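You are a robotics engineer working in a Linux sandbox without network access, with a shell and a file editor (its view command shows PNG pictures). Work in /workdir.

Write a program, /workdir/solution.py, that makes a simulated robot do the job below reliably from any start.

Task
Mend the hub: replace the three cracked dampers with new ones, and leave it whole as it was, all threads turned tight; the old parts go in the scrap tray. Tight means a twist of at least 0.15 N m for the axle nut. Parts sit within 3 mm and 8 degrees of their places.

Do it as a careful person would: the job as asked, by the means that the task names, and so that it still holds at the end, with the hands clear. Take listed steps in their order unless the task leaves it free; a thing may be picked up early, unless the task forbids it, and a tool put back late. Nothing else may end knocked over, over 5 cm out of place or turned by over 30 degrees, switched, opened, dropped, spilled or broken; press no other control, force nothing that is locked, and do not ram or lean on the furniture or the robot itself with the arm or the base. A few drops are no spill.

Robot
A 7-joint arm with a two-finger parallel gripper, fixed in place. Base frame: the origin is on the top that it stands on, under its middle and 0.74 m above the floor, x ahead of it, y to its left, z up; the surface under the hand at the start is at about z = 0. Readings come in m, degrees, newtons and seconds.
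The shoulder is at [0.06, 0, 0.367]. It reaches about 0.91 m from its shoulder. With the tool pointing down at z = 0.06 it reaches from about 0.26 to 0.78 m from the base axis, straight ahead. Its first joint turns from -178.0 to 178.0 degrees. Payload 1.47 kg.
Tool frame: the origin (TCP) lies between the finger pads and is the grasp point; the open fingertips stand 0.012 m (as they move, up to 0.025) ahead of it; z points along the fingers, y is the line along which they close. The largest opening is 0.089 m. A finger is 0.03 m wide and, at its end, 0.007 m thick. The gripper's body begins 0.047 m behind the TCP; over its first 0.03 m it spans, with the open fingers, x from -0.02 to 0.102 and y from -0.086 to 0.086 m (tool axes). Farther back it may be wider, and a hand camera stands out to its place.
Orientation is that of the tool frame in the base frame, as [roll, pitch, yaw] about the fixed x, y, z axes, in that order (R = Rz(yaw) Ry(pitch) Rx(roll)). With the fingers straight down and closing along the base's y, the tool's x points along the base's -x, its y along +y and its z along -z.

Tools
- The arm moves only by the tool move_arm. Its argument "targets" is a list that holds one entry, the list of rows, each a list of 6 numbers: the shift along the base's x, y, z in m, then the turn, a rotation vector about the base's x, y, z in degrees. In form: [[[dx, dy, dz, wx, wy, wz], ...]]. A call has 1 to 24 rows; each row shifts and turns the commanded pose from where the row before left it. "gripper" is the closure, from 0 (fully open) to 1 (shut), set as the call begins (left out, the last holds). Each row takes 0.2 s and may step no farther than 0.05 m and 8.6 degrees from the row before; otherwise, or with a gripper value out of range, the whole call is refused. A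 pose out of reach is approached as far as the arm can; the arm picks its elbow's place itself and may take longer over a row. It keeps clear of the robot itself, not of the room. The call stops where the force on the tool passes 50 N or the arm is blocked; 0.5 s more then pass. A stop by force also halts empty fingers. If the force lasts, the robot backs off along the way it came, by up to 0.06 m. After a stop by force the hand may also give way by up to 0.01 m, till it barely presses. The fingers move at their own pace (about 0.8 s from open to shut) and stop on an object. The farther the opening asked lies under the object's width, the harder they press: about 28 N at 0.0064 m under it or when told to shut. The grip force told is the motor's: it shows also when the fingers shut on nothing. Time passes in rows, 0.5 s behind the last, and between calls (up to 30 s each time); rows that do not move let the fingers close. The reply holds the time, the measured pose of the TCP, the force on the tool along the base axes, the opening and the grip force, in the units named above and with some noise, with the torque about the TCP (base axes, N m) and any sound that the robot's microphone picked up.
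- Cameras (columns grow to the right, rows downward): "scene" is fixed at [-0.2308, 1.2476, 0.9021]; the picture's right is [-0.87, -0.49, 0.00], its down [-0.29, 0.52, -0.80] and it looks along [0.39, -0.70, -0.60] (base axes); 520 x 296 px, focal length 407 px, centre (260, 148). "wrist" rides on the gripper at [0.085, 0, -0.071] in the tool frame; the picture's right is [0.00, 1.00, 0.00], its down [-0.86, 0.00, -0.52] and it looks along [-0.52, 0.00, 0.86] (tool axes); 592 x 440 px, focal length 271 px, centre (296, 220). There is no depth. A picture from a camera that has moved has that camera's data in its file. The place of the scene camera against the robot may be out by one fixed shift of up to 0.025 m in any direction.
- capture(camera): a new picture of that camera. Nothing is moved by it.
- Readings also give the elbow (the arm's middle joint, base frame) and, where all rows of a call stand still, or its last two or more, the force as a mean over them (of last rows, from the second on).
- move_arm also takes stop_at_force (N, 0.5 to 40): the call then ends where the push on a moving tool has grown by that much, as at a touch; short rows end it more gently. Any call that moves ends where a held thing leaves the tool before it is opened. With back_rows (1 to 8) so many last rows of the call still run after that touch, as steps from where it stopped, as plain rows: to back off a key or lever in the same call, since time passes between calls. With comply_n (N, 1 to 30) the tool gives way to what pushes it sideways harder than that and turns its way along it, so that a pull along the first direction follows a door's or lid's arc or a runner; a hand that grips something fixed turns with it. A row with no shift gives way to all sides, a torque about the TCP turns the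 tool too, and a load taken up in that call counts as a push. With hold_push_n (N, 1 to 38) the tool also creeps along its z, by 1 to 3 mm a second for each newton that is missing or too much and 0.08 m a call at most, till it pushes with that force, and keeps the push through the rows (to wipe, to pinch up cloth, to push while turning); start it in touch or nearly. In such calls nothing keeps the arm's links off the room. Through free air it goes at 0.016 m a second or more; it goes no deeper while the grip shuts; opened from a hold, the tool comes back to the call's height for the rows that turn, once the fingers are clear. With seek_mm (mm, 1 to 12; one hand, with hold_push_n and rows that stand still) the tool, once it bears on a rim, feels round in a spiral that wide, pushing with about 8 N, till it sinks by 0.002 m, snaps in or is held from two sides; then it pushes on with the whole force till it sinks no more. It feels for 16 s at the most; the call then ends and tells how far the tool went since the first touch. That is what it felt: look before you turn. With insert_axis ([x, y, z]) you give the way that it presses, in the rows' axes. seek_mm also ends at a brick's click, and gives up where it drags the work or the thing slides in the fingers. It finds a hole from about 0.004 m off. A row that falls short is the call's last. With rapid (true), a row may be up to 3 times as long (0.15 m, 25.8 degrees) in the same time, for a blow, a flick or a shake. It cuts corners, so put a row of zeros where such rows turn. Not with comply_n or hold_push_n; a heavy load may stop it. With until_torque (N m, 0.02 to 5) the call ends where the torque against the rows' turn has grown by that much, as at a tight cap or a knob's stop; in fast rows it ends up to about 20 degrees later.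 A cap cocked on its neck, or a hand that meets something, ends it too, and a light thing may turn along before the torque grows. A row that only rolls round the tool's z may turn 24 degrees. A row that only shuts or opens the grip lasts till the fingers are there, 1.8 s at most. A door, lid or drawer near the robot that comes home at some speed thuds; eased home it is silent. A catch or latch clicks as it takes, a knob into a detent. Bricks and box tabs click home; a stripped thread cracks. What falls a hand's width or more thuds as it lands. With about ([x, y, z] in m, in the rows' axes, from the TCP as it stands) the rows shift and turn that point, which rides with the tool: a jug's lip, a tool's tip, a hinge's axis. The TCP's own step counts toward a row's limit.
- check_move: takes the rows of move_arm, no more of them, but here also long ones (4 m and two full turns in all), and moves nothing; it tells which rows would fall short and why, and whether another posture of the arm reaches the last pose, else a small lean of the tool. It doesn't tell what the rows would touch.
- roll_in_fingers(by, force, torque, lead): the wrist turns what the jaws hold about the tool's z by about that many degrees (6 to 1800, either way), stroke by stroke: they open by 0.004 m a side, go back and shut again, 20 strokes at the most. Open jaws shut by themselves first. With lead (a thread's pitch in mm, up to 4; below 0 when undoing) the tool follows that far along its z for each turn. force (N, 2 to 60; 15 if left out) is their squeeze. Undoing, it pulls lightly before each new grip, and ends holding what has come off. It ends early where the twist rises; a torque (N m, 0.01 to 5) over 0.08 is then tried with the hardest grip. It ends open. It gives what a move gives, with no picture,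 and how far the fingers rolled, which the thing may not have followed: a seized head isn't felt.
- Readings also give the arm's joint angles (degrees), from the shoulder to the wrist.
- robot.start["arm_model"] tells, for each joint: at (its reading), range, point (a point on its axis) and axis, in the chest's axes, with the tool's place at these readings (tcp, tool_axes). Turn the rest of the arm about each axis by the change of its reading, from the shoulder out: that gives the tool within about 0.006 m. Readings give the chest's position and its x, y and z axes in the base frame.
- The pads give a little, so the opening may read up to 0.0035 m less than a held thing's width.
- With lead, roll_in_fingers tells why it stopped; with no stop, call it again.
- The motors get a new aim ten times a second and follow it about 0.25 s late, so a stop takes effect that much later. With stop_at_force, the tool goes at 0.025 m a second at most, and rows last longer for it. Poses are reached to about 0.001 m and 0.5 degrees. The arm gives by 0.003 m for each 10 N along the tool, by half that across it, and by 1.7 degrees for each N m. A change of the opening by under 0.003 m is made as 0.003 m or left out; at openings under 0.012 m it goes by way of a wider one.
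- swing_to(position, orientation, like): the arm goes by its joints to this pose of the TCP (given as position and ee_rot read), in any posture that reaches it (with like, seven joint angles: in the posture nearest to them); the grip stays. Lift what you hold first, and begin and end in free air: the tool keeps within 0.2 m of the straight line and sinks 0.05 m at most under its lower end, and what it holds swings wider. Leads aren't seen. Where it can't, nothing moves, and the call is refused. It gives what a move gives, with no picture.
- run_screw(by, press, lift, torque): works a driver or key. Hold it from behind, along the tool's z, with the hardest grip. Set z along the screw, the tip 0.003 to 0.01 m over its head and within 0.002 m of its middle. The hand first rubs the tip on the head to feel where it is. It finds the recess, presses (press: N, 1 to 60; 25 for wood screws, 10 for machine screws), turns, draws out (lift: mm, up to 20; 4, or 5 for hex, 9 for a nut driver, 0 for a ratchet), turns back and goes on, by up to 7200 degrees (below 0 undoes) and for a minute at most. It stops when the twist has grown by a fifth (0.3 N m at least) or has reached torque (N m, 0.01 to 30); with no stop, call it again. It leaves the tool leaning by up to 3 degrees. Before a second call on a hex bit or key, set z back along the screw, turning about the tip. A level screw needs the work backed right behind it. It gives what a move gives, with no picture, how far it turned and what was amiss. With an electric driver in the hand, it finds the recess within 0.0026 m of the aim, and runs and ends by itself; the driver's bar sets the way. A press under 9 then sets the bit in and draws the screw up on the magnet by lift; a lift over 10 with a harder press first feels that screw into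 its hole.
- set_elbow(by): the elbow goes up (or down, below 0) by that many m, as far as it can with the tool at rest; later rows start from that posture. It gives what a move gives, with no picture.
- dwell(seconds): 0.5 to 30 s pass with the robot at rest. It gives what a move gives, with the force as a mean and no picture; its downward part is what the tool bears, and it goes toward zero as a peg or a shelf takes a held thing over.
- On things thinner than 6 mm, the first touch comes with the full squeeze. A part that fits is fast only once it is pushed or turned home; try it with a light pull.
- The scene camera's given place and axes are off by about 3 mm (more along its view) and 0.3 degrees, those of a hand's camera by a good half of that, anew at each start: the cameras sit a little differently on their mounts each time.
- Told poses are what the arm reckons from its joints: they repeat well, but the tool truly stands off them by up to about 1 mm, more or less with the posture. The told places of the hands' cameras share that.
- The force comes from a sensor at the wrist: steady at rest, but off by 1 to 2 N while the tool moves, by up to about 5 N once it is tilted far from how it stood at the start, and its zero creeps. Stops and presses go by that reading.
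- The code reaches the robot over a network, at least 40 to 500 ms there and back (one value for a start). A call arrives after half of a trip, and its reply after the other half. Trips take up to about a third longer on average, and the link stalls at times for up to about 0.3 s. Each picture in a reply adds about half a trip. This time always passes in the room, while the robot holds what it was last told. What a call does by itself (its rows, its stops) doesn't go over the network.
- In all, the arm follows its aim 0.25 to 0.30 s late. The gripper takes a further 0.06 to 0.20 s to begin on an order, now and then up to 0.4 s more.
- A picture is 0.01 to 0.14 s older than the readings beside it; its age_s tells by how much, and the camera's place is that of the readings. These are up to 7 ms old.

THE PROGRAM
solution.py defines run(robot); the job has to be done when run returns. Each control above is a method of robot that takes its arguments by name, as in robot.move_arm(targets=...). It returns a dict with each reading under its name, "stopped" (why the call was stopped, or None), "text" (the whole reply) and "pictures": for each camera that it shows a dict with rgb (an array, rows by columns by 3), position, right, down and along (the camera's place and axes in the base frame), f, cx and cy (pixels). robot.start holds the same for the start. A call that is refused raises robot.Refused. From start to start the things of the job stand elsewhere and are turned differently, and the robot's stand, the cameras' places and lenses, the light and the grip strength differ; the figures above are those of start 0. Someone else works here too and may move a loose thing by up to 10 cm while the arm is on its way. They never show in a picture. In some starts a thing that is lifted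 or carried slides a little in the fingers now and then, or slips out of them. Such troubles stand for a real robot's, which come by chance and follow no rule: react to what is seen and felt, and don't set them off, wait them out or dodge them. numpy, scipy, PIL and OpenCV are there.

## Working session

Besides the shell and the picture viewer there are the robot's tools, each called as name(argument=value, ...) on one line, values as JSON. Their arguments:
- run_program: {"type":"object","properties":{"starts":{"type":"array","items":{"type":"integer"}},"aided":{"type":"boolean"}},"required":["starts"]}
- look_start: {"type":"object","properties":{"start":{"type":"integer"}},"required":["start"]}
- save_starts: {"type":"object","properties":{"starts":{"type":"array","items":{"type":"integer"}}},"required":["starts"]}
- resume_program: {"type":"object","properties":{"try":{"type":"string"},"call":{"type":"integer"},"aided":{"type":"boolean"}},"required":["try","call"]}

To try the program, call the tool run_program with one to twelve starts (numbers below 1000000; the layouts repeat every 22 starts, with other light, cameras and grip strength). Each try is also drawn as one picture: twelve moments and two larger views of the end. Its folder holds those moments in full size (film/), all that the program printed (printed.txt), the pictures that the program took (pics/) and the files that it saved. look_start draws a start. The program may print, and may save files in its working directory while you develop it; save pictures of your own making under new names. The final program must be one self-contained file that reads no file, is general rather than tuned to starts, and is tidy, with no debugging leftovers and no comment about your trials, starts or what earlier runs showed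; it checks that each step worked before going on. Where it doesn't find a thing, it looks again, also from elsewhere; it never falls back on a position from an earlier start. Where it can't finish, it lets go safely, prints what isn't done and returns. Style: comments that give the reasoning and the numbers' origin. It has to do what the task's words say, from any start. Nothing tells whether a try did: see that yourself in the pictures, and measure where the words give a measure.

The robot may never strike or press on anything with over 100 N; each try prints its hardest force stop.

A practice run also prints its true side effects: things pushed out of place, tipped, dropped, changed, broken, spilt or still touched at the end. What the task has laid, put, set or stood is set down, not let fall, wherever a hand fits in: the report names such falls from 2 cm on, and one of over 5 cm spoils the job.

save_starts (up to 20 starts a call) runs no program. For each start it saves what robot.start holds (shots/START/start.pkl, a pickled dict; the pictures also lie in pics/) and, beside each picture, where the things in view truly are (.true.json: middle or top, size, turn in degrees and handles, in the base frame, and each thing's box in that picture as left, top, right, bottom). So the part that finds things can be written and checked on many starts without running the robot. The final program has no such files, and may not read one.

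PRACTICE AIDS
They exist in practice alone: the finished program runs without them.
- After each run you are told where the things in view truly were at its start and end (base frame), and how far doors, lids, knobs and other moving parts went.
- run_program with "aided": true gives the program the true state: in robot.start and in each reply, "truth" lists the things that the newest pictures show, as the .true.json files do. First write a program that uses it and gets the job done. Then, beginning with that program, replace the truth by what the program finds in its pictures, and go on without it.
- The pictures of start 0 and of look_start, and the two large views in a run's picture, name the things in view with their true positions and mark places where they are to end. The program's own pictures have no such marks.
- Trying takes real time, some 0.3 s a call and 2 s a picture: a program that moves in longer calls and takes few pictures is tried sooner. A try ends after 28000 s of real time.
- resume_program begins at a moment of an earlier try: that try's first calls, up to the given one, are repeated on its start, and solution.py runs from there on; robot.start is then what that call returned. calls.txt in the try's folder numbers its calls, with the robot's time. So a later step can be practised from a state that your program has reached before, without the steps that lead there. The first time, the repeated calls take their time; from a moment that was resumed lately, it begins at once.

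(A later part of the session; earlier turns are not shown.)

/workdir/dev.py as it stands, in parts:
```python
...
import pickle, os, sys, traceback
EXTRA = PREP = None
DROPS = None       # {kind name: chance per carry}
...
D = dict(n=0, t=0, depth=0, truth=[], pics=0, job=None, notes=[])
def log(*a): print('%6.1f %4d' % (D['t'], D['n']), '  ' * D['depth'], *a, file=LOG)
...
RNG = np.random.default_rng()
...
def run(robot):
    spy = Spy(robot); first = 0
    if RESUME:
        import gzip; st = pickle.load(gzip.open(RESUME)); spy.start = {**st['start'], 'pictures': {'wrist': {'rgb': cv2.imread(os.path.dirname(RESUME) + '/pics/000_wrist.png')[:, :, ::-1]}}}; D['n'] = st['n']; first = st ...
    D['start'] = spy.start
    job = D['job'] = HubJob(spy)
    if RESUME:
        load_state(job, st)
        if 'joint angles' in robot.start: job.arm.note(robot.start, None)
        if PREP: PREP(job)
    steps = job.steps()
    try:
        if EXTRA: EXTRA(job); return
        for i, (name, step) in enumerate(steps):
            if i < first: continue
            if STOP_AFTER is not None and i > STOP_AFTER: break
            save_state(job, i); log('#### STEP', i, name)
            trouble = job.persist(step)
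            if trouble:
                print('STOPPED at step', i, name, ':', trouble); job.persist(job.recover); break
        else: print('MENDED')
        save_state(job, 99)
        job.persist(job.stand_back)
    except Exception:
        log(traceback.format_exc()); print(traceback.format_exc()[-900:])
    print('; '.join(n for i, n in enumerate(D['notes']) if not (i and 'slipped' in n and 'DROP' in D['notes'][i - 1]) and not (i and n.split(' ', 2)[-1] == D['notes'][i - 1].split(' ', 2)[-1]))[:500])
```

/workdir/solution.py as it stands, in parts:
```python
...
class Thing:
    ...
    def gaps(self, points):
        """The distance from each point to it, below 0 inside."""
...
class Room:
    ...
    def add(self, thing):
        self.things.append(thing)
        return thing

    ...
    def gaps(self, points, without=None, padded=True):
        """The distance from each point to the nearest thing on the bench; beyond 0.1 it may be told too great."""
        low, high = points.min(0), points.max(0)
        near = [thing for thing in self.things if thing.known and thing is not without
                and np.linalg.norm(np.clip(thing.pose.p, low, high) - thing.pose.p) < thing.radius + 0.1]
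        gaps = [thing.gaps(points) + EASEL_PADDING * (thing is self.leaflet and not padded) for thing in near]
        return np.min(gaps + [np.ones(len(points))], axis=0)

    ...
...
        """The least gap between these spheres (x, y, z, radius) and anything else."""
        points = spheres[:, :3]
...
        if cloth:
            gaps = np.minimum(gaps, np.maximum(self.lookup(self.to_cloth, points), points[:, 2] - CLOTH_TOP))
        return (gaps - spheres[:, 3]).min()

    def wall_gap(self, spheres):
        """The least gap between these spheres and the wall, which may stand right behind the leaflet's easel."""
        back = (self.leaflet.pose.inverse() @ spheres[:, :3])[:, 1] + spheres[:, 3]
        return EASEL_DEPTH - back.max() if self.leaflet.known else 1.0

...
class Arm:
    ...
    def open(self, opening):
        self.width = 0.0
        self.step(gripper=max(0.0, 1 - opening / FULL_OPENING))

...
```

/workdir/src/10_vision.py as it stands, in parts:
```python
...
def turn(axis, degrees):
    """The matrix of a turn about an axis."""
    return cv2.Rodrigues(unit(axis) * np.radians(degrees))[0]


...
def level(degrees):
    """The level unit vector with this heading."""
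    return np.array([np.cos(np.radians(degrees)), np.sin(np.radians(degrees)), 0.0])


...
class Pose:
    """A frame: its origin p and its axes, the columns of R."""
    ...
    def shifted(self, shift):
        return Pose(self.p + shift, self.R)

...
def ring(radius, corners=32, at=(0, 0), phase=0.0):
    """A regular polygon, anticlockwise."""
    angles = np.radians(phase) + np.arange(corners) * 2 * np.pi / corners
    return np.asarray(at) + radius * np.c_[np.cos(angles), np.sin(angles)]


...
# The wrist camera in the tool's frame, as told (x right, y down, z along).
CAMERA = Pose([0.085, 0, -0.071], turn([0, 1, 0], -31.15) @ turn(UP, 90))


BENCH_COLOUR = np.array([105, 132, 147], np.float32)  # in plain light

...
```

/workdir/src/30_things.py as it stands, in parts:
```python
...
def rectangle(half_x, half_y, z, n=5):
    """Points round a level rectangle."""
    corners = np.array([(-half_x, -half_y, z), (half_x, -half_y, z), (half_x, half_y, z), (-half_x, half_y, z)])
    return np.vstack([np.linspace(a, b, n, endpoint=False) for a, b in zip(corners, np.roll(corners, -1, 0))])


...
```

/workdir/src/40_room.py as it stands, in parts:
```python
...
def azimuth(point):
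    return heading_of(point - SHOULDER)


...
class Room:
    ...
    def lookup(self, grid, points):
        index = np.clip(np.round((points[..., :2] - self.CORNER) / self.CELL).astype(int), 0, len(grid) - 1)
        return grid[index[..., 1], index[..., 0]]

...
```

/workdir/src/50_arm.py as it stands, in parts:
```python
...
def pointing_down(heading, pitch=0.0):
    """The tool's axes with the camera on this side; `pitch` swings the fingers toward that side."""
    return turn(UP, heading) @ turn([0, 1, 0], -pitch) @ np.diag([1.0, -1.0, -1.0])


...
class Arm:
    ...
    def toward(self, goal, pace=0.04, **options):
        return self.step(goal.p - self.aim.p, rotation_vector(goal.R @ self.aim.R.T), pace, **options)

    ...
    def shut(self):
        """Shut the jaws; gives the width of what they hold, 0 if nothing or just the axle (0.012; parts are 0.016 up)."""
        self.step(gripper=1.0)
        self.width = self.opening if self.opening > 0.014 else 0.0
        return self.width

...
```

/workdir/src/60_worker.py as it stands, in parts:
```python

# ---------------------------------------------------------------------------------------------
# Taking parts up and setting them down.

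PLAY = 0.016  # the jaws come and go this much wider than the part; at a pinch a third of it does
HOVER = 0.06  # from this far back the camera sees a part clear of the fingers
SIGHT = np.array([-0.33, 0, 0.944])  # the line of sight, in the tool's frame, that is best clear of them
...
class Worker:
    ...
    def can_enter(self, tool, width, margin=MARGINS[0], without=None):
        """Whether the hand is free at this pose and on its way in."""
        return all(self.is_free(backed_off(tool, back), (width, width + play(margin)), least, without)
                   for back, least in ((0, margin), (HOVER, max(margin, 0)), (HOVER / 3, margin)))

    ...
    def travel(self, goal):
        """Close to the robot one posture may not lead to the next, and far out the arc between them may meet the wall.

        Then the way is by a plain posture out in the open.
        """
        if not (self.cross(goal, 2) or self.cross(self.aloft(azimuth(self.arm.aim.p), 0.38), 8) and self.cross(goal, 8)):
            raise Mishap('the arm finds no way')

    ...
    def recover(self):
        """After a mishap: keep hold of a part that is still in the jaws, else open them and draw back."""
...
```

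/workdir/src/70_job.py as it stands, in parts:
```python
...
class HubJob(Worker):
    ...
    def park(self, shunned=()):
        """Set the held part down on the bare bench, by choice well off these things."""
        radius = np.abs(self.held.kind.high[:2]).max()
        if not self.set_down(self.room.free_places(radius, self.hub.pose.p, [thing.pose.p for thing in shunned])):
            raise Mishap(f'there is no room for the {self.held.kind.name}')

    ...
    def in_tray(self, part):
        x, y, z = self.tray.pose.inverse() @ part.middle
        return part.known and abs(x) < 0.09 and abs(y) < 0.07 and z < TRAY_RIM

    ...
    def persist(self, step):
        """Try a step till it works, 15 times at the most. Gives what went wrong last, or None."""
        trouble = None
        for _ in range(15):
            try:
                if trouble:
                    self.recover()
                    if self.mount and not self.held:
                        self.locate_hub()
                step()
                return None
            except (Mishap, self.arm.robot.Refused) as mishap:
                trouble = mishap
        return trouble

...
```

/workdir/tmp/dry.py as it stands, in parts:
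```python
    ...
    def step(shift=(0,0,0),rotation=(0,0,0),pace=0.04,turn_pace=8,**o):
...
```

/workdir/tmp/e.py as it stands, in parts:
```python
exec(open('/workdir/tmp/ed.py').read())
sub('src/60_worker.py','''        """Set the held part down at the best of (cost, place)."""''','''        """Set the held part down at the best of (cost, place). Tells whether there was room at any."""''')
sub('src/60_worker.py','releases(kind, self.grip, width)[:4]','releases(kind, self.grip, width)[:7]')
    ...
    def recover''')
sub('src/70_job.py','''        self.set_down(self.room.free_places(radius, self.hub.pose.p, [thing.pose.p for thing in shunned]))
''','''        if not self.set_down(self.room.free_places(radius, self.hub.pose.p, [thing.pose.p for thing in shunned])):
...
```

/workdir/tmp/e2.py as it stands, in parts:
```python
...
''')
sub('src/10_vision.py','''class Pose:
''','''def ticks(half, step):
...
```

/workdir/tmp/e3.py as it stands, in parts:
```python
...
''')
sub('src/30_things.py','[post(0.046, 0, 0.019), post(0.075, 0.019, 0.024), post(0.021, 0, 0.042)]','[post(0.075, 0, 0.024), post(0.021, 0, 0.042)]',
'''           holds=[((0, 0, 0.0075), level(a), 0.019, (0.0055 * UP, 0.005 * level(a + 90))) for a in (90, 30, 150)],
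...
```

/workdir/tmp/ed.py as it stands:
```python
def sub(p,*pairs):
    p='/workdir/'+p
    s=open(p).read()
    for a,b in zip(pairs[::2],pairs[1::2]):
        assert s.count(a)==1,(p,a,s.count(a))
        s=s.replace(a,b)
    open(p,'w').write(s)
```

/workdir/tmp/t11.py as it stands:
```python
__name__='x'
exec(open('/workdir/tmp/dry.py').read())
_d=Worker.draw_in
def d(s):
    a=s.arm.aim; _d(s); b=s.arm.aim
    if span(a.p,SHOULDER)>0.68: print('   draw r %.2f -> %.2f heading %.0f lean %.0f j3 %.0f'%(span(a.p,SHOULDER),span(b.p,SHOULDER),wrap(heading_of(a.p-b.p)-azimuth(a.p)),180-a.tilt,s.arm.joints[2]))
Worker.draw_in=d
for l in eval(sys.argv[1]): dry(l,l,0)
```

```bash
cd /workdir && cat build.sh && ./build.sh final && head -30 solution.py && python3 -m pyflakes solution.py 2>&1 | head; awk 'length>130' solution.py | wc -l; diff tmp/final_058.py solution.py | grep '^>' | cut -c1-140
```

```text
#!/bin/bash
cd /workdir
if [ "$1" = final ]; then cat src/*.py > solution.py; else cat src/*.py dev.py > solution.py; fi
python3 -m py_compile solution.py && wc -l solution.py
1998 solution.py
import contextlib
import copy
import functools
import itertools
import time

import cv2
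import numpy as np
from scipy.spatial.transform import Rotation

UP = np.array([0.0, 0.0, 1.0])


def unit(vectors):
    return np.asarray(vectors) / np.linalg.norm(vectors, axis=-1, keepdims=True)


def turn(axis, degrees):
    """The matrix of a turn about an axis."""
    return cv2.Rodrigues(unit(axis) * np.radians(degrees))[0]


def rotation_vector(matrix):
    """Axis times angle (degrees) of a turn."""
    return Rotation.from_matrix(matrix).as_rotvec(degrees=True)


def level(degrees):
    """The level unit vector with this heading."""
    return np.array([np.cos(np.radians(degrees)), np.sin(np.radians(degrees)), 0.0])
python3.13: No module named pyflakes
2
> import itertools
> # The leaflet is found to within 0.004, so its blocks are made larger all round by at least twice that.
> EASEL_DEPTH, EASEL_PADDING = 0.21, 0.008
>         self.radius = max(np.linalg.norm(frame.p) + np.linalg.norm(half) for frame, half, _ in blocks)
>     def gaps(self, points, without=None, padded=True):
>         """The distance from each point to the nearest thing on the bench; beyond 0.1 it may be told too great."""
>         low, high = points.min(0), points.max(0)
>         near = [thing for thing in self.things if thing.known and thing is not without
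>                 and np.linalg.norm(np.clip(thing.pose.p, low, high) - thing.pose.p) < thing.radius + 0.1]
>         gaps = [thing.gaps(points) + EASEL_PADDING * (thing is self.leaflet and not padded) for thing in near]
>     def clearance(self, spheres, without=None, floor=0.0, cloth=True, padded=True):
>         gaps = np.minimum(self.gaps(points, without, padded), points[:, 2] - floor)
>         self.wrist = self.tool.inverse() @ self.points[5]
>         self.reach = np.linalg.norm(self.forward(np.array([0, 0, 0, 40, 0, 0, 0]))[1][5] - self.points[0])
>     def is_beyond(self, pose):
>         """The last joint swings the wrist on a circle round the tool's z. Tells whether all of that is out of reach."""
>         x, y, z = (self.points[0] - pose.p) @ pose.R
>         return np.hypot(np.hypot(x, y) - np.hypot(*self.wrist[:2]), z - self.wrist[2]) > self.reach + 0.002
> 
> # cloth, and use up the padding round its links and the leaflet: that way ends at any touch.
> # How the jaws close against a part's faces, in degrees sideways and upward: square on by choice,
> # askew at a pinch. Up to 20 degrees askew the pads still hold by friction.
> SKEWS = [((0, 0),), ((0, 8), (0, -8), (0, 16), (0, -16), (16, 0), (-16, 0))]
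> UPRIGHT_REACH, LEANING_REACH = 0.7, 0.82  # how far from the shoulder the TCP gets to the bench
> def other_grasps(kind, pose, skews):
>         faces = patch + np.multiply.outer([-width / 2, width / 2], axis)[:, None]
>         closings = [turn(UP, sideways) @ turn(np.cross(axis, UP), upward) @ axis for sideways, upward in skews]
>         # On a part that leans a little the jaws may also close level.
>         if 0.2 < abs(axis[2]) < 0.35:
>             closings.append(unit(axis * [1, 1, 0]))
>         for y, pitch in itertools.product(np.vstack([closings, np.negative(closings)]), range(-50, 51, 10)):
>             z = turn(y, pitch) @ (y * y[2] - UP) / np.sqrt(1 - y[2] ** 2)
>             R = np.c_[np.cross(y, z), y, z]
>             for aside, depth in itertools.product(ticks(0.012, 0.004), np.arange(0.010, -0.006, -0.002)):
>                 x, _, ahead = (faces @ R + [aside, 0, -depth]).T
>                 share = np.mean((np.abs(x) < 0.014) & (ahead < -0.001), axis=0).min() * abs(y @ axis) ** 8
>                 if share > 0.2 and z[2] < -0.5:
>                     yield Pose(middle - R @ [aside, 0, fingertip(width) - depth], R), width, share
>     for lean, side in [(0, 0)] + [(lean, side) for lean in (15, 30, 45) for side in range(0, 360, 45)]:
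>     def laden_hand(self):
>         """The hand and what it holds, as spheres in the tool's frame."""
>         hand = hand_spheres(round(self.arm.opening, 3))
>         if self.held:
>             hand = np.vstack([hand, placed(self.grip, np.array(filled(self.held.kind.low, self.held.kind.high, 0.025, 0)))])
>         return hand
> 
>     def is_clear(self, spheres, margin, without=None):
>         return min(self.room.clearance(spheres, without, cloth=margin > 0, padded=margin >= 0), self.room.wall_gap(spheres)) > 0
>         if self.arm.chain.is_beyond(tool):
>             return False
>         hand = self.laden_hand()
>         """Look at a point from above, with the camera to one side and the leaflet not in between.
> 
>         Where the hand would not get there it leans, stays farther off, or turns less to the side.
>         """
>         for share, more, lean in itertools.product((1, 0.3), (0, 0.06, 0.12, 0.2), range(0, 61, 15)):
>             R = turn(level(toward + 90), -lean) @ pointing_down(toward + share * side)
>             tool = Pose(point - R @ (CAMERA.p + (distance + more) * SIGHT), R)
>             sight = np.linspace(point, tool @ CAMERA.p, 20)[3:]
>             if self.room.leaflet.gaps(sight).min() > 0 and self.is_free(tool, [FULL_OPENING], 0.025):
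>                 self.travel(tool)
>                 return self.look()
>         def others(skews):
>                     for tool, width, share in other_grasps(kind, part.pose, skews)
>                     if not self.arm.chain.is_beyond(tool) and lowest_point(tool, width) > 0.001
>         for skews, margin in itertools.product(SKEWS, MARGINS):
>             choice = self.choose(seating, suits) or (kind is not SPROCKET and self.choose(others(skews), suits))
>         """Push a part that is hemmed in to where it has more room and is in easier reach."""
>             return (all(gap(share * way, 0.0045) > min(gap(0, 0.0045), 0) - 0.003 for share in (0.2, 0.4, 0.7, 1))
>                     and self.room.floor(part.middle + way) > bottom - 0.012
>                     and self.room.lookup(self.room.to_edge, part.middle + way) > 0.03)
> 
>         def cost(way):
>             beyond = max(span(part.middle + way, SHOULDER) - UPRIGHT_REACH, 0)
>             return 0.1 * np.linalg.norm(way) - min(gap(way, 0.018), 0.04) + 2 * beyond
>         ways = (length * level(heading) for length in (0.02, 0.04, 0.06) for heading in range(0, 360, 15))
>         for way in sorted(filter(is_open, ways), key=cost)[:20]:
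>                 return self.can_enter(tool, width, MARGINS[-1], part) and all(
>                     self.is_free(tool.shifted(share * way), [width], MARGINS[-1], part) for share in (1, 0.5, 0.25, 0.75))
>             choice = self.choose([(*push, 0) for push in pushes(corners, unit(way))], suits)
>         self.draw_in()
>     def draw_in(self):
>         """What falls from a swing may bounce 0.15, and far out that is beyond reach: bring it nearer low over the bench."""
>         start, hand = self.arm.aim, self.laden_hand()
> 
>         def is_open(tool):
>             angles = self.arm.chain.solve(tool, self.arm.joints)
>             return is_plain(angles) and self.is_clear(self.arm.chain.spheres(angles, hand), 0.005)
> 
>         lengths = np.arange(0.02, span(start.p, SHOULDER) - (LEANING_REACH - 0.15), 0.01)
>         ways = [-level(azimuth(start.p) + side) for side in range(-40, 41, 20)]
>         ends = [end for way in ways for end in itertools.takewhile(is_open, (start.shifted(length * way) for length in lengths))]
>         if ends:
>             self.arm.toward(min(ends, key=lambda end: span(end.p, SHOULDER)), 0.02)
> 
>         return (angle_between(tool.R[:, 2], -UP) < 12 and angle_between(tool.R[:, 1], tool.R[:, 1] * [1, 1, 0]) < 5
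>                 and abs(self.arm.width - self.held.kind.width) < 0.004
```

```bash
cd /workdir && cat > tmp/e1.py <<'E'
exec(open('/workdir/tmp/ed.py').read())
sub('src/10_vision.py', '''import contextlib
''', '''"""Mend the hub: nut, spacer and sprocket come off, three dampers are changed, and all goes back on.

Things are found in the wrist camera's pictures, from afar by colour and close by through fitting
their edges. Every step looks or feels whether it has worked, and starts again from what is
then seen if it has not. Lengths are in m and angles in degrees.
"""
import contextlib
''')
sub('src/10_vision.py', '''UP = np.array([0.0, 0.0, 1.0])
''', '''# ---------------------------------------------------------------------------------------------
# Geometry and pictures.

UP = np.array([0.0, 0.0, 1.0])
''')
sub('src/10_vision.py', '''turn(UP, 90))


BENCH_COLOUR''', '''turn(UP, 90))
BENCH_COLOUR''')
sub('src/60_worker.py', '''        return min(self.room.clearance(spheres, without, cloth=margin > 0, padded=margin >= 0), self.room.wall_gap(spheres)) > 0
''', '''        gap = self.room.clearance(spheres, without, cloth=margin > 0, padded=margin >= 0)
        return gap > 0 and self.room.wall_gap(spheres) > 0
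''')
sub('src/60_worker.py', '''# cloth, and use up the padding round its links and the leaflet: that way ends at any touch.''', '''# cloth, and use up the padding round its links and round the leaflet: that way ends at any touch.''')
E
python3 tmp/e1.py; ./build.sh final; awk 'length>130' solution.py; python3 - <<'E'
import ast,re,collections
s=open('/workdir/solution.py').read(); t=ast.parse(s)
c=collections.Counter(re.findall(r'[A-Za-z_]\w*',s))
names=set()
for n in ast.walk(t):
    if isinstance(n,(ast.FunctionDef,ast.ClassDef)): names.add(n.name)
    if isinstance(n,ast.Name) and isinstance(n.ctx,ast.Store): names.add(n.id)
    if isinstance(n,ast.Attribute) and isinstance(n.ctx,ast.Store): names.add(n.attr)
    if isinstance(n,ast.arg): names.add(n.arg)
print([n for n in names if c[n]<2])
E
grep -n -i -E "debug|trial|start [0-9]|TODO|truth" solution.py | head
```

```text
2006 solution.py
        'wood': lambda: (hue > 20) & np.where(pale, (hue < 66) & (sat > 0.02), (hue < 46) & (sat > 0.2) & (sat < 0.62) & (val > 0.42)),
            if self.room.gaps(tool @ self.grip @ kind.shape.corners + 0.008 * UP).min() < 0.006 or not self.can_enter(tool, width):
['__matmul__', 'run']
```

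```bash
cd /workdir && cat > tmp/e1.py <<'E'
exec(open('/workdir/tmp/ed.py').read())
sub('src/30_things.py', '''        'wood': lambda: (hue > 20) & np.where(pale, (hue < 66) & (sat > 0.02), (hue < 46) & (sat > 0.2) & (sat < 0.62) & (val > 0.42)),
''', '''        'wood': lambda: (hue > 20) & np.where(pale, (hue < 66) & (sat > 0.02),
                                              (hue < 46) & (sat > 0.2) & (sat < 0.62) & (val > 0.42)),
''')
sub('src/60_worker.py', '''            if self.room.gaps(tool @ self.grip @ kind.shape.corners + 0.008 * UP).min() < 0.006 or not self.can_enter(tool, width):
''', '''            raised = tool @ self.grip @ kind.shape.corners + 0.008 * UP
            if self.room.gaps(raised).min() < 0.006 or not self.can_enter(tool, width):
''')
E
python3 tmp/e1.py; ./build.sh final; timeout 100 python3 tmp/t11.py "[5]"; cp solution.py tmp/final_061.py; rm -rf tmp/src_061; cp -r src tmp/src_061
```

```text
2008 solution.py
   draw r 0.73 -> 0.67 heading 0 lean 10 j3 -1
   draw r 0.81 -> 0.67 heading 0 lean 30 j3 2
5 5 ok 5s grasps 14 maxh 0.16 j3 2 00111 LEG -0.5 [0.25 0.41 0.03] [-0.01 -0.03  0.05]
```

run_program(starts=[7020,7000,7001,7006,7014,7011,7015,7004,7019,7018,7013,7017])

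```text
start 7020: the program ran to its end; ended at 830 s after 400 calls; force stops 0; side effects: none; picture: runs/061_start7020/film.png
truly, at the start (base frame, m): rear hub middle [0.508, 0.149, 0.066], turned -133.0 degrees; rear sprocket middle [0.508, 0.149, 0.077], turned -43.0 degrees; spacer collar middle [0.508, 0.149, 0.106], turned -133.0 degrees; new damper middle [0.651, 0.229, 0.021], turned -66.0 degrees; new damper middle [0.701, 0.184, 0.021], turned -57.0 degrees; new damper middle [0.844, 0.262, 0.014], turned -141.0 degrees; axle nut middle [0.508, 0.149, 0.12], turned -133.0 degrees; hub scrap top [0.361, 0.001, 0.004], turned -137.0 degrees; scrap tray middle [0.361, 0.001, 0.018], turned -137.0 degrees
truly, at the end (base frame, m): rear hub middle [0.508, 0.149, 0.066], turned -133.0 degrees; rear sprocket middle [0.508, 0.15, 0.077], turned -43.0 degrees; spacer collar middle [0.508, 0.15, 0.106], turned -133.0 degrees; axle nut middle [0.508, 0.149, 0.12], turned 53.0 degrees; cracked damper middle [0.37, 0.035, 0.016], turned 6.0 degrees; cracked damper middle [0.318, -0.04, 0.016], turned 6.0 degrees; cracked damper middle [0.406, 0.042, 0.016], turned -173.0 degrees; hub scrap top [0.361, 0.001, 0.004], turned -137.0 degrees; scrap tray middle [0.361, 0.001, 0.018], turned -137.0 degrees; leaflet middle [0.704, -0.038, 0.133], turned -138.0 degrees
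The hub is mended.

start 7000: the program ran to its end; ended at 882 s after 451 calls; force stops 0; side effects: none; picture: runs/061_start7000/film.png
truly, at the start (base frame, m): rear hub middle [0.561, 0.104, 0.066], turned -154.0 degrees; rear sprocket middle [0.561, 0.104, 0.077], turned -64.0 degrees; spacer collar middle [0.561, 0.104, 0.106], turned -154.0 degrees; new damper middle [0.783, 0.329, 0.021], turned -66.0 degrees; new damper middle [0.643, 0.259, 0.021], turned -167.0 degrees; new damper middle [0.707, 0.338, 0.021], turned 161.0 degrees; axle nut middle [0.561, 0.104, 0.12], turned -154.0 degrees; hub scrap top [0.378, -0.011, 0.004], turned -139.0 degrees
truly, at the end (base frame, m): rear hub middle [0.561, 0.104, 0.066], turned -154.0 degrees; rear sprocket middle [0.561, 0.103, 0.077], turned -65.0 degrees; spacer collar middle [0.56, 0.104, 0.106], turned -154.0 degrees; axle nut middle [0.561, 0.104, 0.12], turned 166.0 degrees; cracked damper middle [0.39, 0.024, 0.016], turned 4.0 degrees; cracked damper middle [0.334, -0.049, 0.016], turned 5.0 degrees; cracked damper middle [0.425, 0.028, 0.016], turned -176.0 degrees; hub scrap top [0.378, -0.011, 0.004], turned -139.0 degrees; scrap tray middle [0.378, -0.011, 0.018], turned -139.0 degrees; leaflet middle [0.773, -0.036, 0.133], turned -137.0 degrees
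The hub is mended.

start 7001: the program ran to its end; ended at 728 s after 401 calls; force stops 0; side effects: none; picture: runs/061_start7001/film.png
truly, at the start (base frame, m): rear hub middle [0.363, 0.488, 0.066], turned -69.0 degrees; rear sprocket middle [0.363, 0.488, 0.077], turned 21.0 degrees; spacer collar middle [0.363, 0.488, 0.106], turned -69.0 degrees; new damper middle [0.294, 0.785, 0.021], turned -105.0 degrees; new damper middle [0.331, 0.618, 0.021], turned 138.0 degrees; new damper middle [0.239, 0.707, 0.021], turned 155.0 degrees; axle nut middle [0.363, 0.488, 0.12], turned -69.0 degrees; hub scrap top [0.275, 0.258, 0.004], turned -89.0 degrees; scrap tray middle [0.275, 0.258, 0.018], turned -89.0 degrees
truly, at the end (base frame, m): rear hub middle [0.363, 0.488, 0.066], turned -69.0 degrees; rear sprocket middle [0.363, 0.489, 0.077], turned 20.0 degrees; axle nut middle [0.363, 0.488, 0.12], turned 153.0 degrees; cracked damper middle [0.277, 0.2, 0.016], turned 57.0 degrees; cracked damper middle [0.274, 0.32, 0.016], turned 86.0 degrees; cracked damper middle [0.276, 0.275, 0.016], turned -128.0 degrees; hub scrap top [0.275, 0.258, 0.004], turned -89.0 degrees; scrap tray middle [0.275, 0.258, 0.018], turned -89.0 degrees; leaflet middle [0.575, 0.49, 0.133], turned -90.0 degrees
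The hub is mended.

start 7006: the program ran to its end; ended at 914 s after 464 calls; force stops 0; side effects: none; picture: runs/061_start7006/film.png
truly, at the start (base frame, m): rear hub middle [0.19, -0.486, 0.066], turned 165.0 degrees; rear sprocket middle [0.19, -0.486, 0.077], turned -105.0 degrees; new damper middle [0.313, -0.635, 0.021], turned 115.0 degrees; new damper middle [0.343, -0.756, 0.021], turned 159.0 degrees; new damper middle [0.151, -0.687, 0.018], turned 76.0 degrees; axle nut middle [0.19, -0.486, 0.12], turned 165.0 degrees; hub scrap top [0.002, -0.36, 0.004], turned 137.0 degrees; scrap tray middle [0.002, -0.36, 0.018], turned 137.0 degrees
truly, at the end (base frame, m): rear hub middle [0.191, -0.486, 0.066], turned 165.0 degrees; rear sprocket middle [0.191, -0.486, 0.077], turned -105.0 degrees; spacer collar middle [0.191, -0.486, 0.106], turned 165.0 degrees; axle nut middle [0.191, -0.486, 0.12], turned 18.0 degrees; cracked damper middle [0.061, -0.36, 0.016], turned -90.0 degrees; cracked damper middle [-0.044, -0.323, 0.016], turned -78.0 degrees; cracked damper middle [0.047, -0.401, 0.016], turned 103.0 degrees; hub scrap top [0.002, -0.36, 0.004], turned 137.0 degrees; scrap tray middle [0.002, -0.36, 0.018], turned 137.0 degrees; leaflet middle [-0.04, -0.749, 0.133], turned 137.0 degrees
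The hub is mended.

start 7014: the program ran to its end; ended at 780 s after 377 calls; force stops 0; side effects: none; picture: runs/061_start7014/film.png
truly, at the start (base frame, m): rear hub middle [0.462, 0.233, 0.066], turned -126.0 degrees; rear sprocket middle [0.462, 0.233, 0.077], turned -36.0 degrees; spacer collar middle [0.462, 0.233, 0.106], turned -126.0 degrees; new damper middle [0.772, 0.343, 0.019], turned 19.0 degrees; new damper middle [0.586, 0.409, 0.021], turned -68.0 degrees; new damper middle [0.596, 0.28, 0.021], turned 98.0 degrees; axle nut middle [0.462, 0.233, 0.12], turned -126.0 degrees; hub scrap top [0.322, 0.068, 0.004], turned -132.0 degrees; leaflet middle [0.648, 0.038, 0.133], turned -136.0 degrees; scrap tray middle [0.322, 0.068, 0.018], turned -132.0 degrees
truly, at the end (base frame, m): rear hub middle [0.462, 0.233, 0.066], turned -126.0 degrees; rear sprocket middle [0.463, 0.233, 0.077], turned -36.0 degrees; spacer collar middle [0.462, 0.233, 0.106], turned -123.0 degrees; axle nut middle [0.462, 0.233, 0.12], turned 65.0 degrees; cracked damper middle [0.322, 0.01, 0.016], turned -28.0 degrees; cracked damper middle [0.364, 0.114, 0.016], turned 36.0 degrees; cracked damper middle [0.329, 0.104, 0.016], turned -144.0 degrees; hub scrap top [0.322, 0.068, 0.004], turned -132.0 degrees; scrap tray middle [0.322, 0.068, 0.018], turned -132.0 degrees; leaflet middle [0.648, 0.038, 0.133], turned -136.0 degrees
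The hub is mended.

start 7011: the program ran to its end; ended at 838 s after 405 calls; force stops 0; side effects: none; picture: runs/061_start7011/film.png
truly, at the start (base frame, m): rear hub middle [0.454, 0.236, 0.066], turned -122.0 degrees; rear sprocket middle [0.454, 0.236, 0.077], turned -32.0 degrees; spacer collar middle [0.454, 0.236, 0.106], turned -122.0 degrees; new damper middle [0.791, 0.219, 0.021], turned 138.0 degrees; new damper middle [0.72, 0.28, 0.021], turned 78.0 degrees; new damper middle [0.698, 0.154, 0.021], turned 104.0 degrees; axle nut middle [0.454, 0.236, 0.12], turned -122.0 degrees; hub scrap top [0.38, 0.014, 0.004], turned -147.0 degrees
truly, at the end (base frame, m): rear hub middle [0.454, 0.236, 0.066], turned -122.0 degrees; rear sprocket middle [0.455, 0.237, 0.077], turned -32.0 degrees; spacer collar middle [0.455, 0.236, 0.106], turned -121.0 degrees; axle nut middle [0.454, 0.236, 0.12], turned 65.0 degrees; cracked damper middle [0.367, -0.019, 0.016], turned -4.0 degrees; cracked damper middle [0.33, -0.018, 0.016], turned -4.0 degrees; cracked damper middle [0.432, 0.046, 0.016], turned -173.0 degrees; hub scrap top [0.38, 0.014, 0.004], turned -147.0 degrees; scrap tray middle [0.38, 0.014, 0.018], turned -147.0 degrees; leaflet middle [0.738, -0.058, 0.133], turned -135.0 degrees
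The hub is mended.

start 7015: the program ran to its end; ended at 751 s after 419 calls; force stops 0; side effects: none; picture: runs/061_start7015/film.png
truly, at the start (base frame, m): rear hub middle [0.22, 0.49, 0.066], turned -120.0 degrees; rear sprocket middle [0.22, 0.49, 0.077], turned -30.0 degrees; spacer collar middle [0.22, 0.49, 0.106], turned -120.0 degrees; new damper middle [0.427, 0.59, 0.021], turned 10.0 degrees; new damper middle [0.573, 0.562, 0.019], turned 6.0 degrees; new damper middle [0.475, 0.544, 0.021], turned 108.0 degrees; axle nut middle [0.22, 0.49, 0.12], turned -120.0 degrees; hub scrap top [0.11, 0.307, 0.004], turned -130.0 degrees; leaflet middle [0.466, 0.279, 0.133], turned -133.0 degrees; parts board middle [0.428, 0.583, 0.005], turned -135.0 degrees; scrap tray middle [0.11, 0.307, 0.018], turned -130.0 degrees
truly, at the end (base frame, m): rear hub middle [0.22, 0.49, 0.066], turned -120.0 degrees; rear sprocket middle [0.221, 0.49, 0.077], turned -30.0 degrees; spacer collar middle [0.221, 0.49, 0.106], turned -124.0 degrees; axle nut middle [0.22, 0.49, 0.12], turned 109.0 degrees; cracked damper middle [0.051, 0.302, 0.016], turned -73.0 degrees; cracked damper middle [0.073, 0.263, 0.016], turned 87.0 degrees; cracked damper middle [0.148, 0.354, 0.016], turned -104.0 degrees; hub scrap top [0.11, 0.307, 0.004], turned -130.0 degrees; scrap tray middle [0.11, 0.307, 0.018], turned -130.0 degrees; leaflet middle [0.466, 0.279, 0.133], turned -133.0 degrees
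The hub is mended.

start 7004: the program ran to its end; ended at 884 s after 491 calls; force stops 0; side effects: none; picture: runs/061_start7004/film.png
truly, at the start (base frame, m): rear hub middle [0.265, 0.447, 0.066], turned -95.0 degrees; rear sprocket middle [0.265, 0.447, 0.077], turned -5.0 degrees; spacer collar middle [0.265, 0.447, 0.106], turned -95.0 degrees; new damper middle [0.368, 0.719, 0.014], turned 112.0 degrees; new damper middle [0.213, 0.721, 0.021], turned -83.0 degrees; new damper middle [0.264, 0.655, 0.021], turned -33.0 degrees; axle nut middle [0.265, 0.447, 0.12], turned -95.0 degrees; hub scrap top [0.218, 0.261, 0.004], turned -89.0 degrees; leaflet middle [0.465, 0.325, 0.133], turned -91.0 degrees; scrap tray middle [0.218, 0.261, 0.018], turned -89.0 degrees
truly, at the end (base frame, m): rear hub middle [0.265, 0.447, 0.066], turned -95.0 degrees; rear sprocket middle [0.266, 0.447, 0.077], turned -5.0 degrees; axle nut middle [0.265, 0.447, 0.12], turned 100.0 degrees; cracked damper middle [0.217, 0.323, 0.016], turned 79.0 degrees; cracked damper middle [0.22, 0.202, 0.016], turned 52.0 degrees; cracked damper middle [0.218, 0.276, 0.016], turned -120.0 degrees; hub scrap top [0.218, 0.261, 0.004], turned -89.0 degrees; scrap tray middle [0.218, 0.261, 0.018], turned -89.0 degrees; leaflet middle [0.465, 0.325, 0.133], turned -91.0 degrees; parts board middle [0.233, 0.649, 0.005], turned -88.0 degrees
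The hub is mended.

start 7019: the program ran to its end; ended at 659 s after 387 calls; force stops 0; side effects: none; picture: runs/061_start7019/film.png
truly, at the start (base frame, m): rear hub middle [0.394, -0.223, 0.066], turned 130.0 degrees; rear sprocket middle [0.394, -0.223, 0.077], turned -140.0 degrees; spacer collar middle [0.394, -0.223, 0.106], turned 130.0 degrees; new damper middle [0.636, -0.254, 0.021], turned 23.0 degrees; new damper middle [0.571, -0.238, 0.021], turned -35.0 degrees; new damper middle [0.696, -0.385, 0.021], turned -131.0 degrees; axle nut middle [0.394, -0.223, 0.12], turned 130.0 degrees; hub scrap top [0.183, -0.293, 0.004], turned -179.0 degrees
truly, at the end (base frame, m): rear hub middle [0.394, -0.223, 0.066], turned 130.0 degrees; rear sprocket middle [0.394, -0.223, 0.077], turned -140.0 degrees; spacer collar middle [0.394, -0.223, 0.106], turned 133.0 degrees; axle nut middle [0.394, -0.223, 0.12], turned 2.0 degrees; cracked damper middle [0.213, -0.274, 0.016], turned 149.0 degrees; cracked damper middle [0.125, -0.296, 0.016], turned -33.0 degrees; cracked damper middle [0.244, -0.293, 0.016], turned 152.0 degrees; hub scrap top [0.183, -0.293, 0.004], turned -179.0 degrees; scrap tray middle [0.183, -0.293, 0.018], turned -179.0 degrees; leaflet middle [0.434, -0.526, 0.133], turned -177.0 degrees
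The hub is mended.

start 7018: the program ran to its end; ended at 925 s after 408 calls; force stops 0; side effects: none; picture: runs/061_start7018/film.png
truly, at the start (base frame, m): rear hub middle [0.362, 0.386, 0.066], turned -66.0 degrees; rear sprocket middle [0.362, 0.386, 0.077], turned 24.0 degrees; spacer collar middle [0.362, 0.386, 0.106], turned -66.0 degrees; new damper middle [0.288, 0.71, 0.021], turned 57.0 degrees; new damper middle [0.337, 0.62, 0.021], turned 149.0 degrees; new damper middle [0.244, 0.52, 0.021], turned 171.0 degrees; axle nut middle [0.362, 0.386, 0.12], turned -66.0 degrees; hub scrap top [0.289, 0.18, 0.004], turned -94.0 degrees; leaflet middle [0.575, 0.39, 0.133], turned -90.0 degrees; scrap tray middle [0.289, 0.18, 0.018], turned -94.0 degrees
truly, at the end (base frame, m): rear hub middle [0.362, 0.386, 0.066], turned -66.0 degrees; rear sprocket middle [0.363, 0.387, 0.077], turned 23.0 degrees; axle nut middle [0.362, 0.386, 0.12], turned 146.0 degrees; cracked damper middle [0.292, 0.239, 0.016], turned 76.0 degrees; cracked damper middle [0.287, 0.136, 0.016], turned 31.0 degrees; cracked damper middle [0.291, 0.196, 0.016], turned -125.0 degrees; hub scrap top [0.289, 0.18, 0.004], turned -94.0 degrees; scrap tray middle [0.289, 0.18, 0.018], turned -94.0 degrees; leaflet middle [0.575, 0.39, 0.133], turned -90.0 degrees
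The hub is mended.

start 7013: the program ran to its end; ended at 776 s after 379 calls; force stops 0; side effects: none; picture: runs/061_start7013/film.png
truly, at the start (base frame, m): rear hub middle [0.259, 0.41, 0.066], turned -93.0 degrees; rear sprocket middle [0.259, 0.41, 0.077], turned -3.0 degrees; spacer collar middle [0.259, 0.41, 0.106], turned -93.0 degrees; new damper middle [0.384, 0.704, 0.021], turned 131.0 degrees; new damper middle [0.387, 0.619, 0.021], turned 173.0 degrees; new damper middle [0.269, 0.638, 0.021], turned -36.0 degrees; axle nut middle [0.259, 0.41, 0.12], turned -93.0 degrees; hub scrap top [0.253, 0.19, 0.004], turned -68.0 degrees; leaflet middle [0.556, 0.425, 0.133], turned -91.0 degrees; scrap tray middle [0.253, 0.19, 0.018], turned -68.0 degrees
truly, at the end (base frame, m): rear hub middle [0.259, 0.41, 0.066], turned -93.0 degrees; rear sprocket middle [0.259, 0.41, 0.077], turned -2.0 degrees; spacer collar middle [0.259, 0.411, 0.106], turned -82.0 degrees; axle nut middle [0.259, 0.41, 0.12], turned 98.0 degrees; cracked damper middle [0.272, 0.15, 0.016], turned 35.0 degrees; cracked damper middle [0.23, 0.247, 0.016], turned 101.0 degrees; cracked damper middle [0.309, 0.163, 0.016], turned -146.0 degrees; hub scrap top [0.253, 0.19, 0.004], turned -68.0 degrees; scrap tray middle [0.253, 0.19, 0.018], turned -68.0 degrees; leaflet middle [0.556, 0.425, 0.133], turned -91.0 degrees
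The hub is mended.

start 7017: the program ran to its end; ended at 699 s after 402 calls; force stops 0; side effects: none; picture: runs/061_start7017/film.png
truly, at the start (base frame, m): rear hub middle [0.502, 0.167, 0.066], turned -106.0 degrees; rear sprocket middle [0.502, 0.167, 0.077], turned -16.0 degrees; spacer collar middle [0.502, 0.167, 0.106], turned -106.0 degrees; new damper middle [0.646, 0.296, 0.021], turned -87.0 degrees; new damper middle [0.69, 0.158, 0.012], turned 59.0 degrees; new damper middle [0.746, 0.344, 0.021], turned -101.0 degrees; axle nut middle [0.502, 0.167, 0.12], turned -106.0 degrees; hub scrap top [0.362, 0.0, 0.004], turned -134.0 degrees
truly, at the end (base frame, m): rear hub middle [0.502, 0.167, 0.066], turned -106.0 degrees; rear sprocket middle [0.502, 0.167, 0.077], turned -16.0 degrees; spacer collar middle [0.502, 0.167, 0.106], turned -102.0 degrees; axle nut middle [0.502, 0.167, 0.12], turned 115.0 degrees; cracked damper middle [0.321, -0.043, 0.016], turned 21.0 degrees; cracked damper middle [0.406, 0.044, 0.016], turned 37.0 degrees; cracked damper middle [0.373, 0.01, 0.016], turned -163.0 degrees; hub scrap top [0.362, 0.0, 0.004], turned -134.0 degrees; scrap tray middle [0.362, 0.0, 0.018], turned -134.0 degrees; leaflet middle [0.742, -0.035, 0.133], turned -130.0 degrees
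The hub is mended.
```

```bash
cd /workdir; head -5 runs/061_start7000/calls.txt | cut -c1-250; tail -22 runs/061_start7000/calls.txt | cut -c1-200; for r in runs/061_*; do echo $r $(grep -c -i "left the tool" $r/calls.txt) $(cat $r/printed.txt | head -3); done
```

```text
1 0.9 s move_arm
2 4.5 s swing_to
3 5.0 s capture
4 6.9 s swing_to
5 7.5 s capture
430 846.7 s move_arm
431 848.3 s move_arm
432 851.1 s move_arm
433 852.7 s move_arm
434 857.8 s move_arm
435 858.8 s move_arm
436 859.7 s move_arm
437 860.7 s move_arm
438 861.8 s move_arm
439 862.7 s move_arm
440 863.7 s move_arm
441 864.6 s move_arm
442 865.7 s move_arm
443 867.0 s move_arm
444 868.6 s move_arm
445 871.1 s swing_to
446 871.6 s capture
447 875.2 s swing_to
448 875.7 s capture
449 879.5 s swing_to
450 880.1 s capture
451 882.0 s move_arm
runs/061_start7000 0 The hub is mended.
runs/061_start7001 0 The hub is mended.
runs/061_start7004 0 The hub is mended.
runs/061_start7006 0 The hub is mended.
runs/061_start7011 0 The hub is mended.
runs/061_start7013 0 The hub is mended.
runs/061_start7014 0 The hub is mended.
runs/061_start7015 0 The hub is mended.
runs/061_start7017 0 The hub is mended.
runs/061_start7018 0 The hub is mended.
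runs/061_start7019 0 The hub is mended.
runs/061_start7020 0 The hub is mended.
```

View /workdir/runs/061_start7000/film.png

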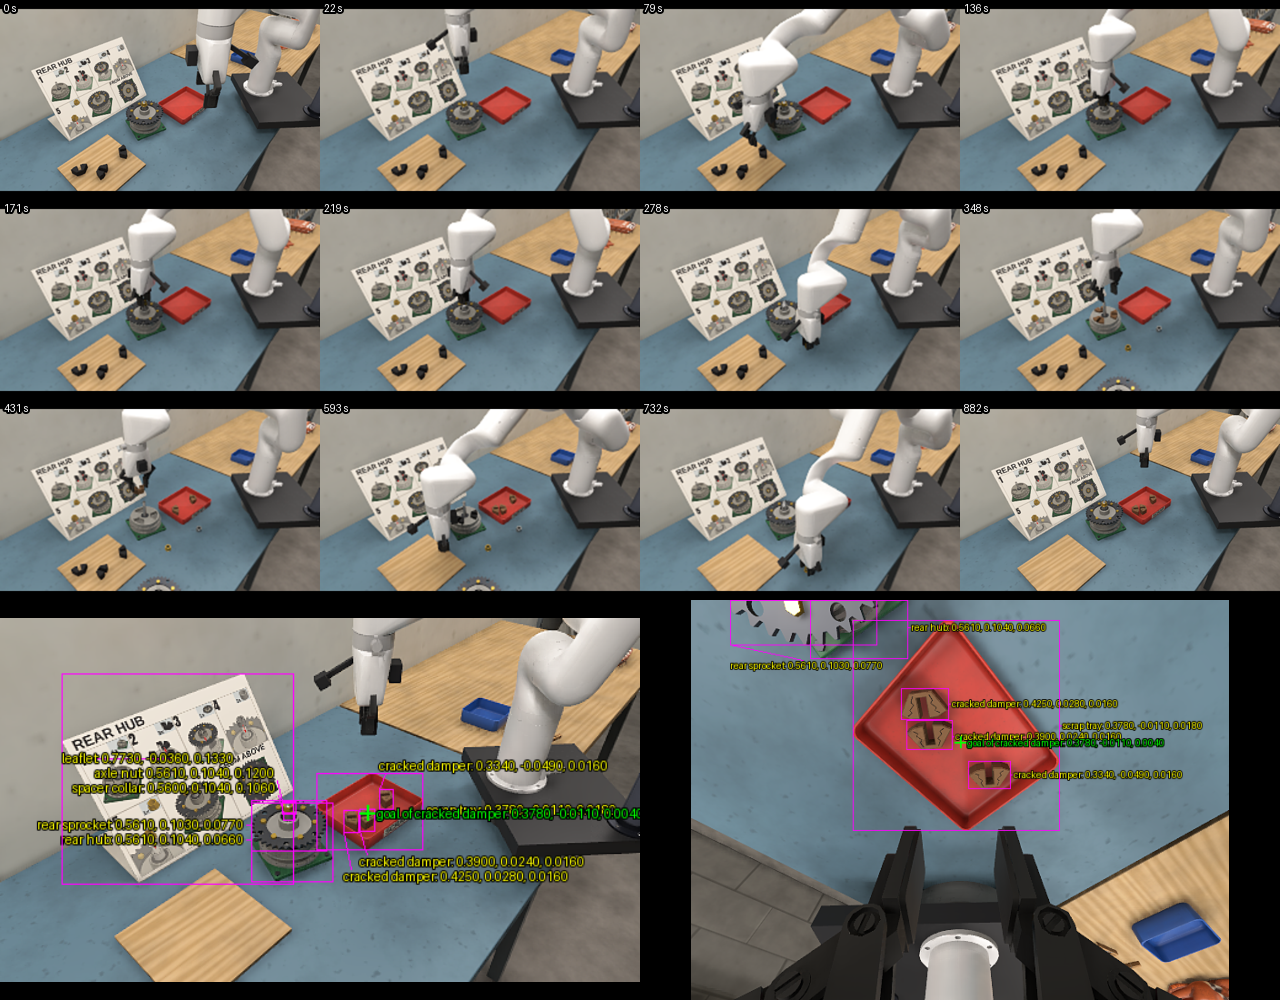

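```bash
cd /workdir && cat > tmp/e1.py <<'E'
exec(open('/workdir/tmp/ed.py').read())
sub('src/70_job.py', '''        """Try a step till it works, 15 times at the most. Gives what went wrong last, or None."""
        trouble = None
        for _ in range(15):
            try:
                if trouble:
                    self.recover()
''', '''        """Try a step till it works, 15 times at the most. Gives what went wrong last, or None."""
        trouble = None
        for attempt in range(15):
            try:
                if trouble:
                    print(f'Trying again, as {trouble}.')
                    self.recover()
                    # What keeps going wrong with a part in hand is begun afresh, with a free view of the hub.
                    if self.held and attempt % 4 == 3:
                        self.park()
''')
sub('dev.py', "EXTRA = PREP = None", "EXTRA = PREP = None; HOOKS = {}")
sub('dev.py', "            trouble = job.persist(step)\n", "            if i in HOOKS: HOOKS[i](job)\n            trouble = job.persist(step)\n")
E
python3 tmp/e1.py; cat > devcfg.py <<'E'
def _free_way(job, thing, pts, length):
    others = [t for t in job.room.things if t.known and t is not thing and not (isinstance(t, Part) and (t.fitted or job.in_tray(t)))]
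    def gap(h):
        q = np.vstack([pts + s * length * level(h) for s in (0.5, 1)])
        return min(min(t.gaps(q).min() for t in others), job.room.lookup(job.room.to_edge, q).min(), job.room.lookup(job.room.to_cloth, q).min())
    return sorted(range(0, 360, 15), key=lambda h: -gap(h))
def _tray(job):
    tray = job.tray; pts = tray.pose @ rectangle(0.1, 0.08, 0.006)
    h = _free_way(job, tray, pts, 0.08)[0]; d = tray.pose.R.T @ level(h)
    reach = min(0.085 / max(abs(d[0]), 1e-3), 0.065 / max(abs(d[1]), 1e-3))
    tool = Pose(tray.pose.p + (reach - 0.015) * level(h) + 0.055 * UP, pointing_down(azimuth(tray.pose.p)))
    job.travel(tool.shifted(0.06 * UP)); job.arm.shut(); job.arm.toward(tool, 0.004, stop_at_force=4)
    job.arm.step(0.09 * level(h), pace=0.01); job.arm.step(-0.01 * level(h)); job.arm.step(0.1 * UP); job.arm.open(0.05); log('HOOK tray', h); D['notes'].append('HOOK tray')
def _hub(job):
    hub = job.hub; pts = hub.pose @ np.c_[ring(0.085), np.full(32, 0.004)]
    for h in _free_way(job, hub, pts, 0.06):
        tool = Pose(hub.pose.p - 0.105 * level(h) + 0.04 * UP, pointing_down(azimuth(hub.pose.p)))
        if job.can_enter(tool, 0.0): break
    job.travel(tool.shifted(0.06 * UP)); job.arm.shut(); job.arm.toward(tool, 0.004, stop_at_force=4)
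    job.arm.step(0.075 * level(h), pace=0.006); job.arm.step(-0.04 * level(h)); job.arm.step(0.15 * UP); job.arm.open(0.05); log('HOOK hub', h); D['notes'].append('HOOK hub')
_k = RNG.integers(2)
HOOKS = {10: _tray, 13: _hub} if _k else {11: _tray, 16: _hub}
E
./build.sh
```

```text
2176 solution.py
```

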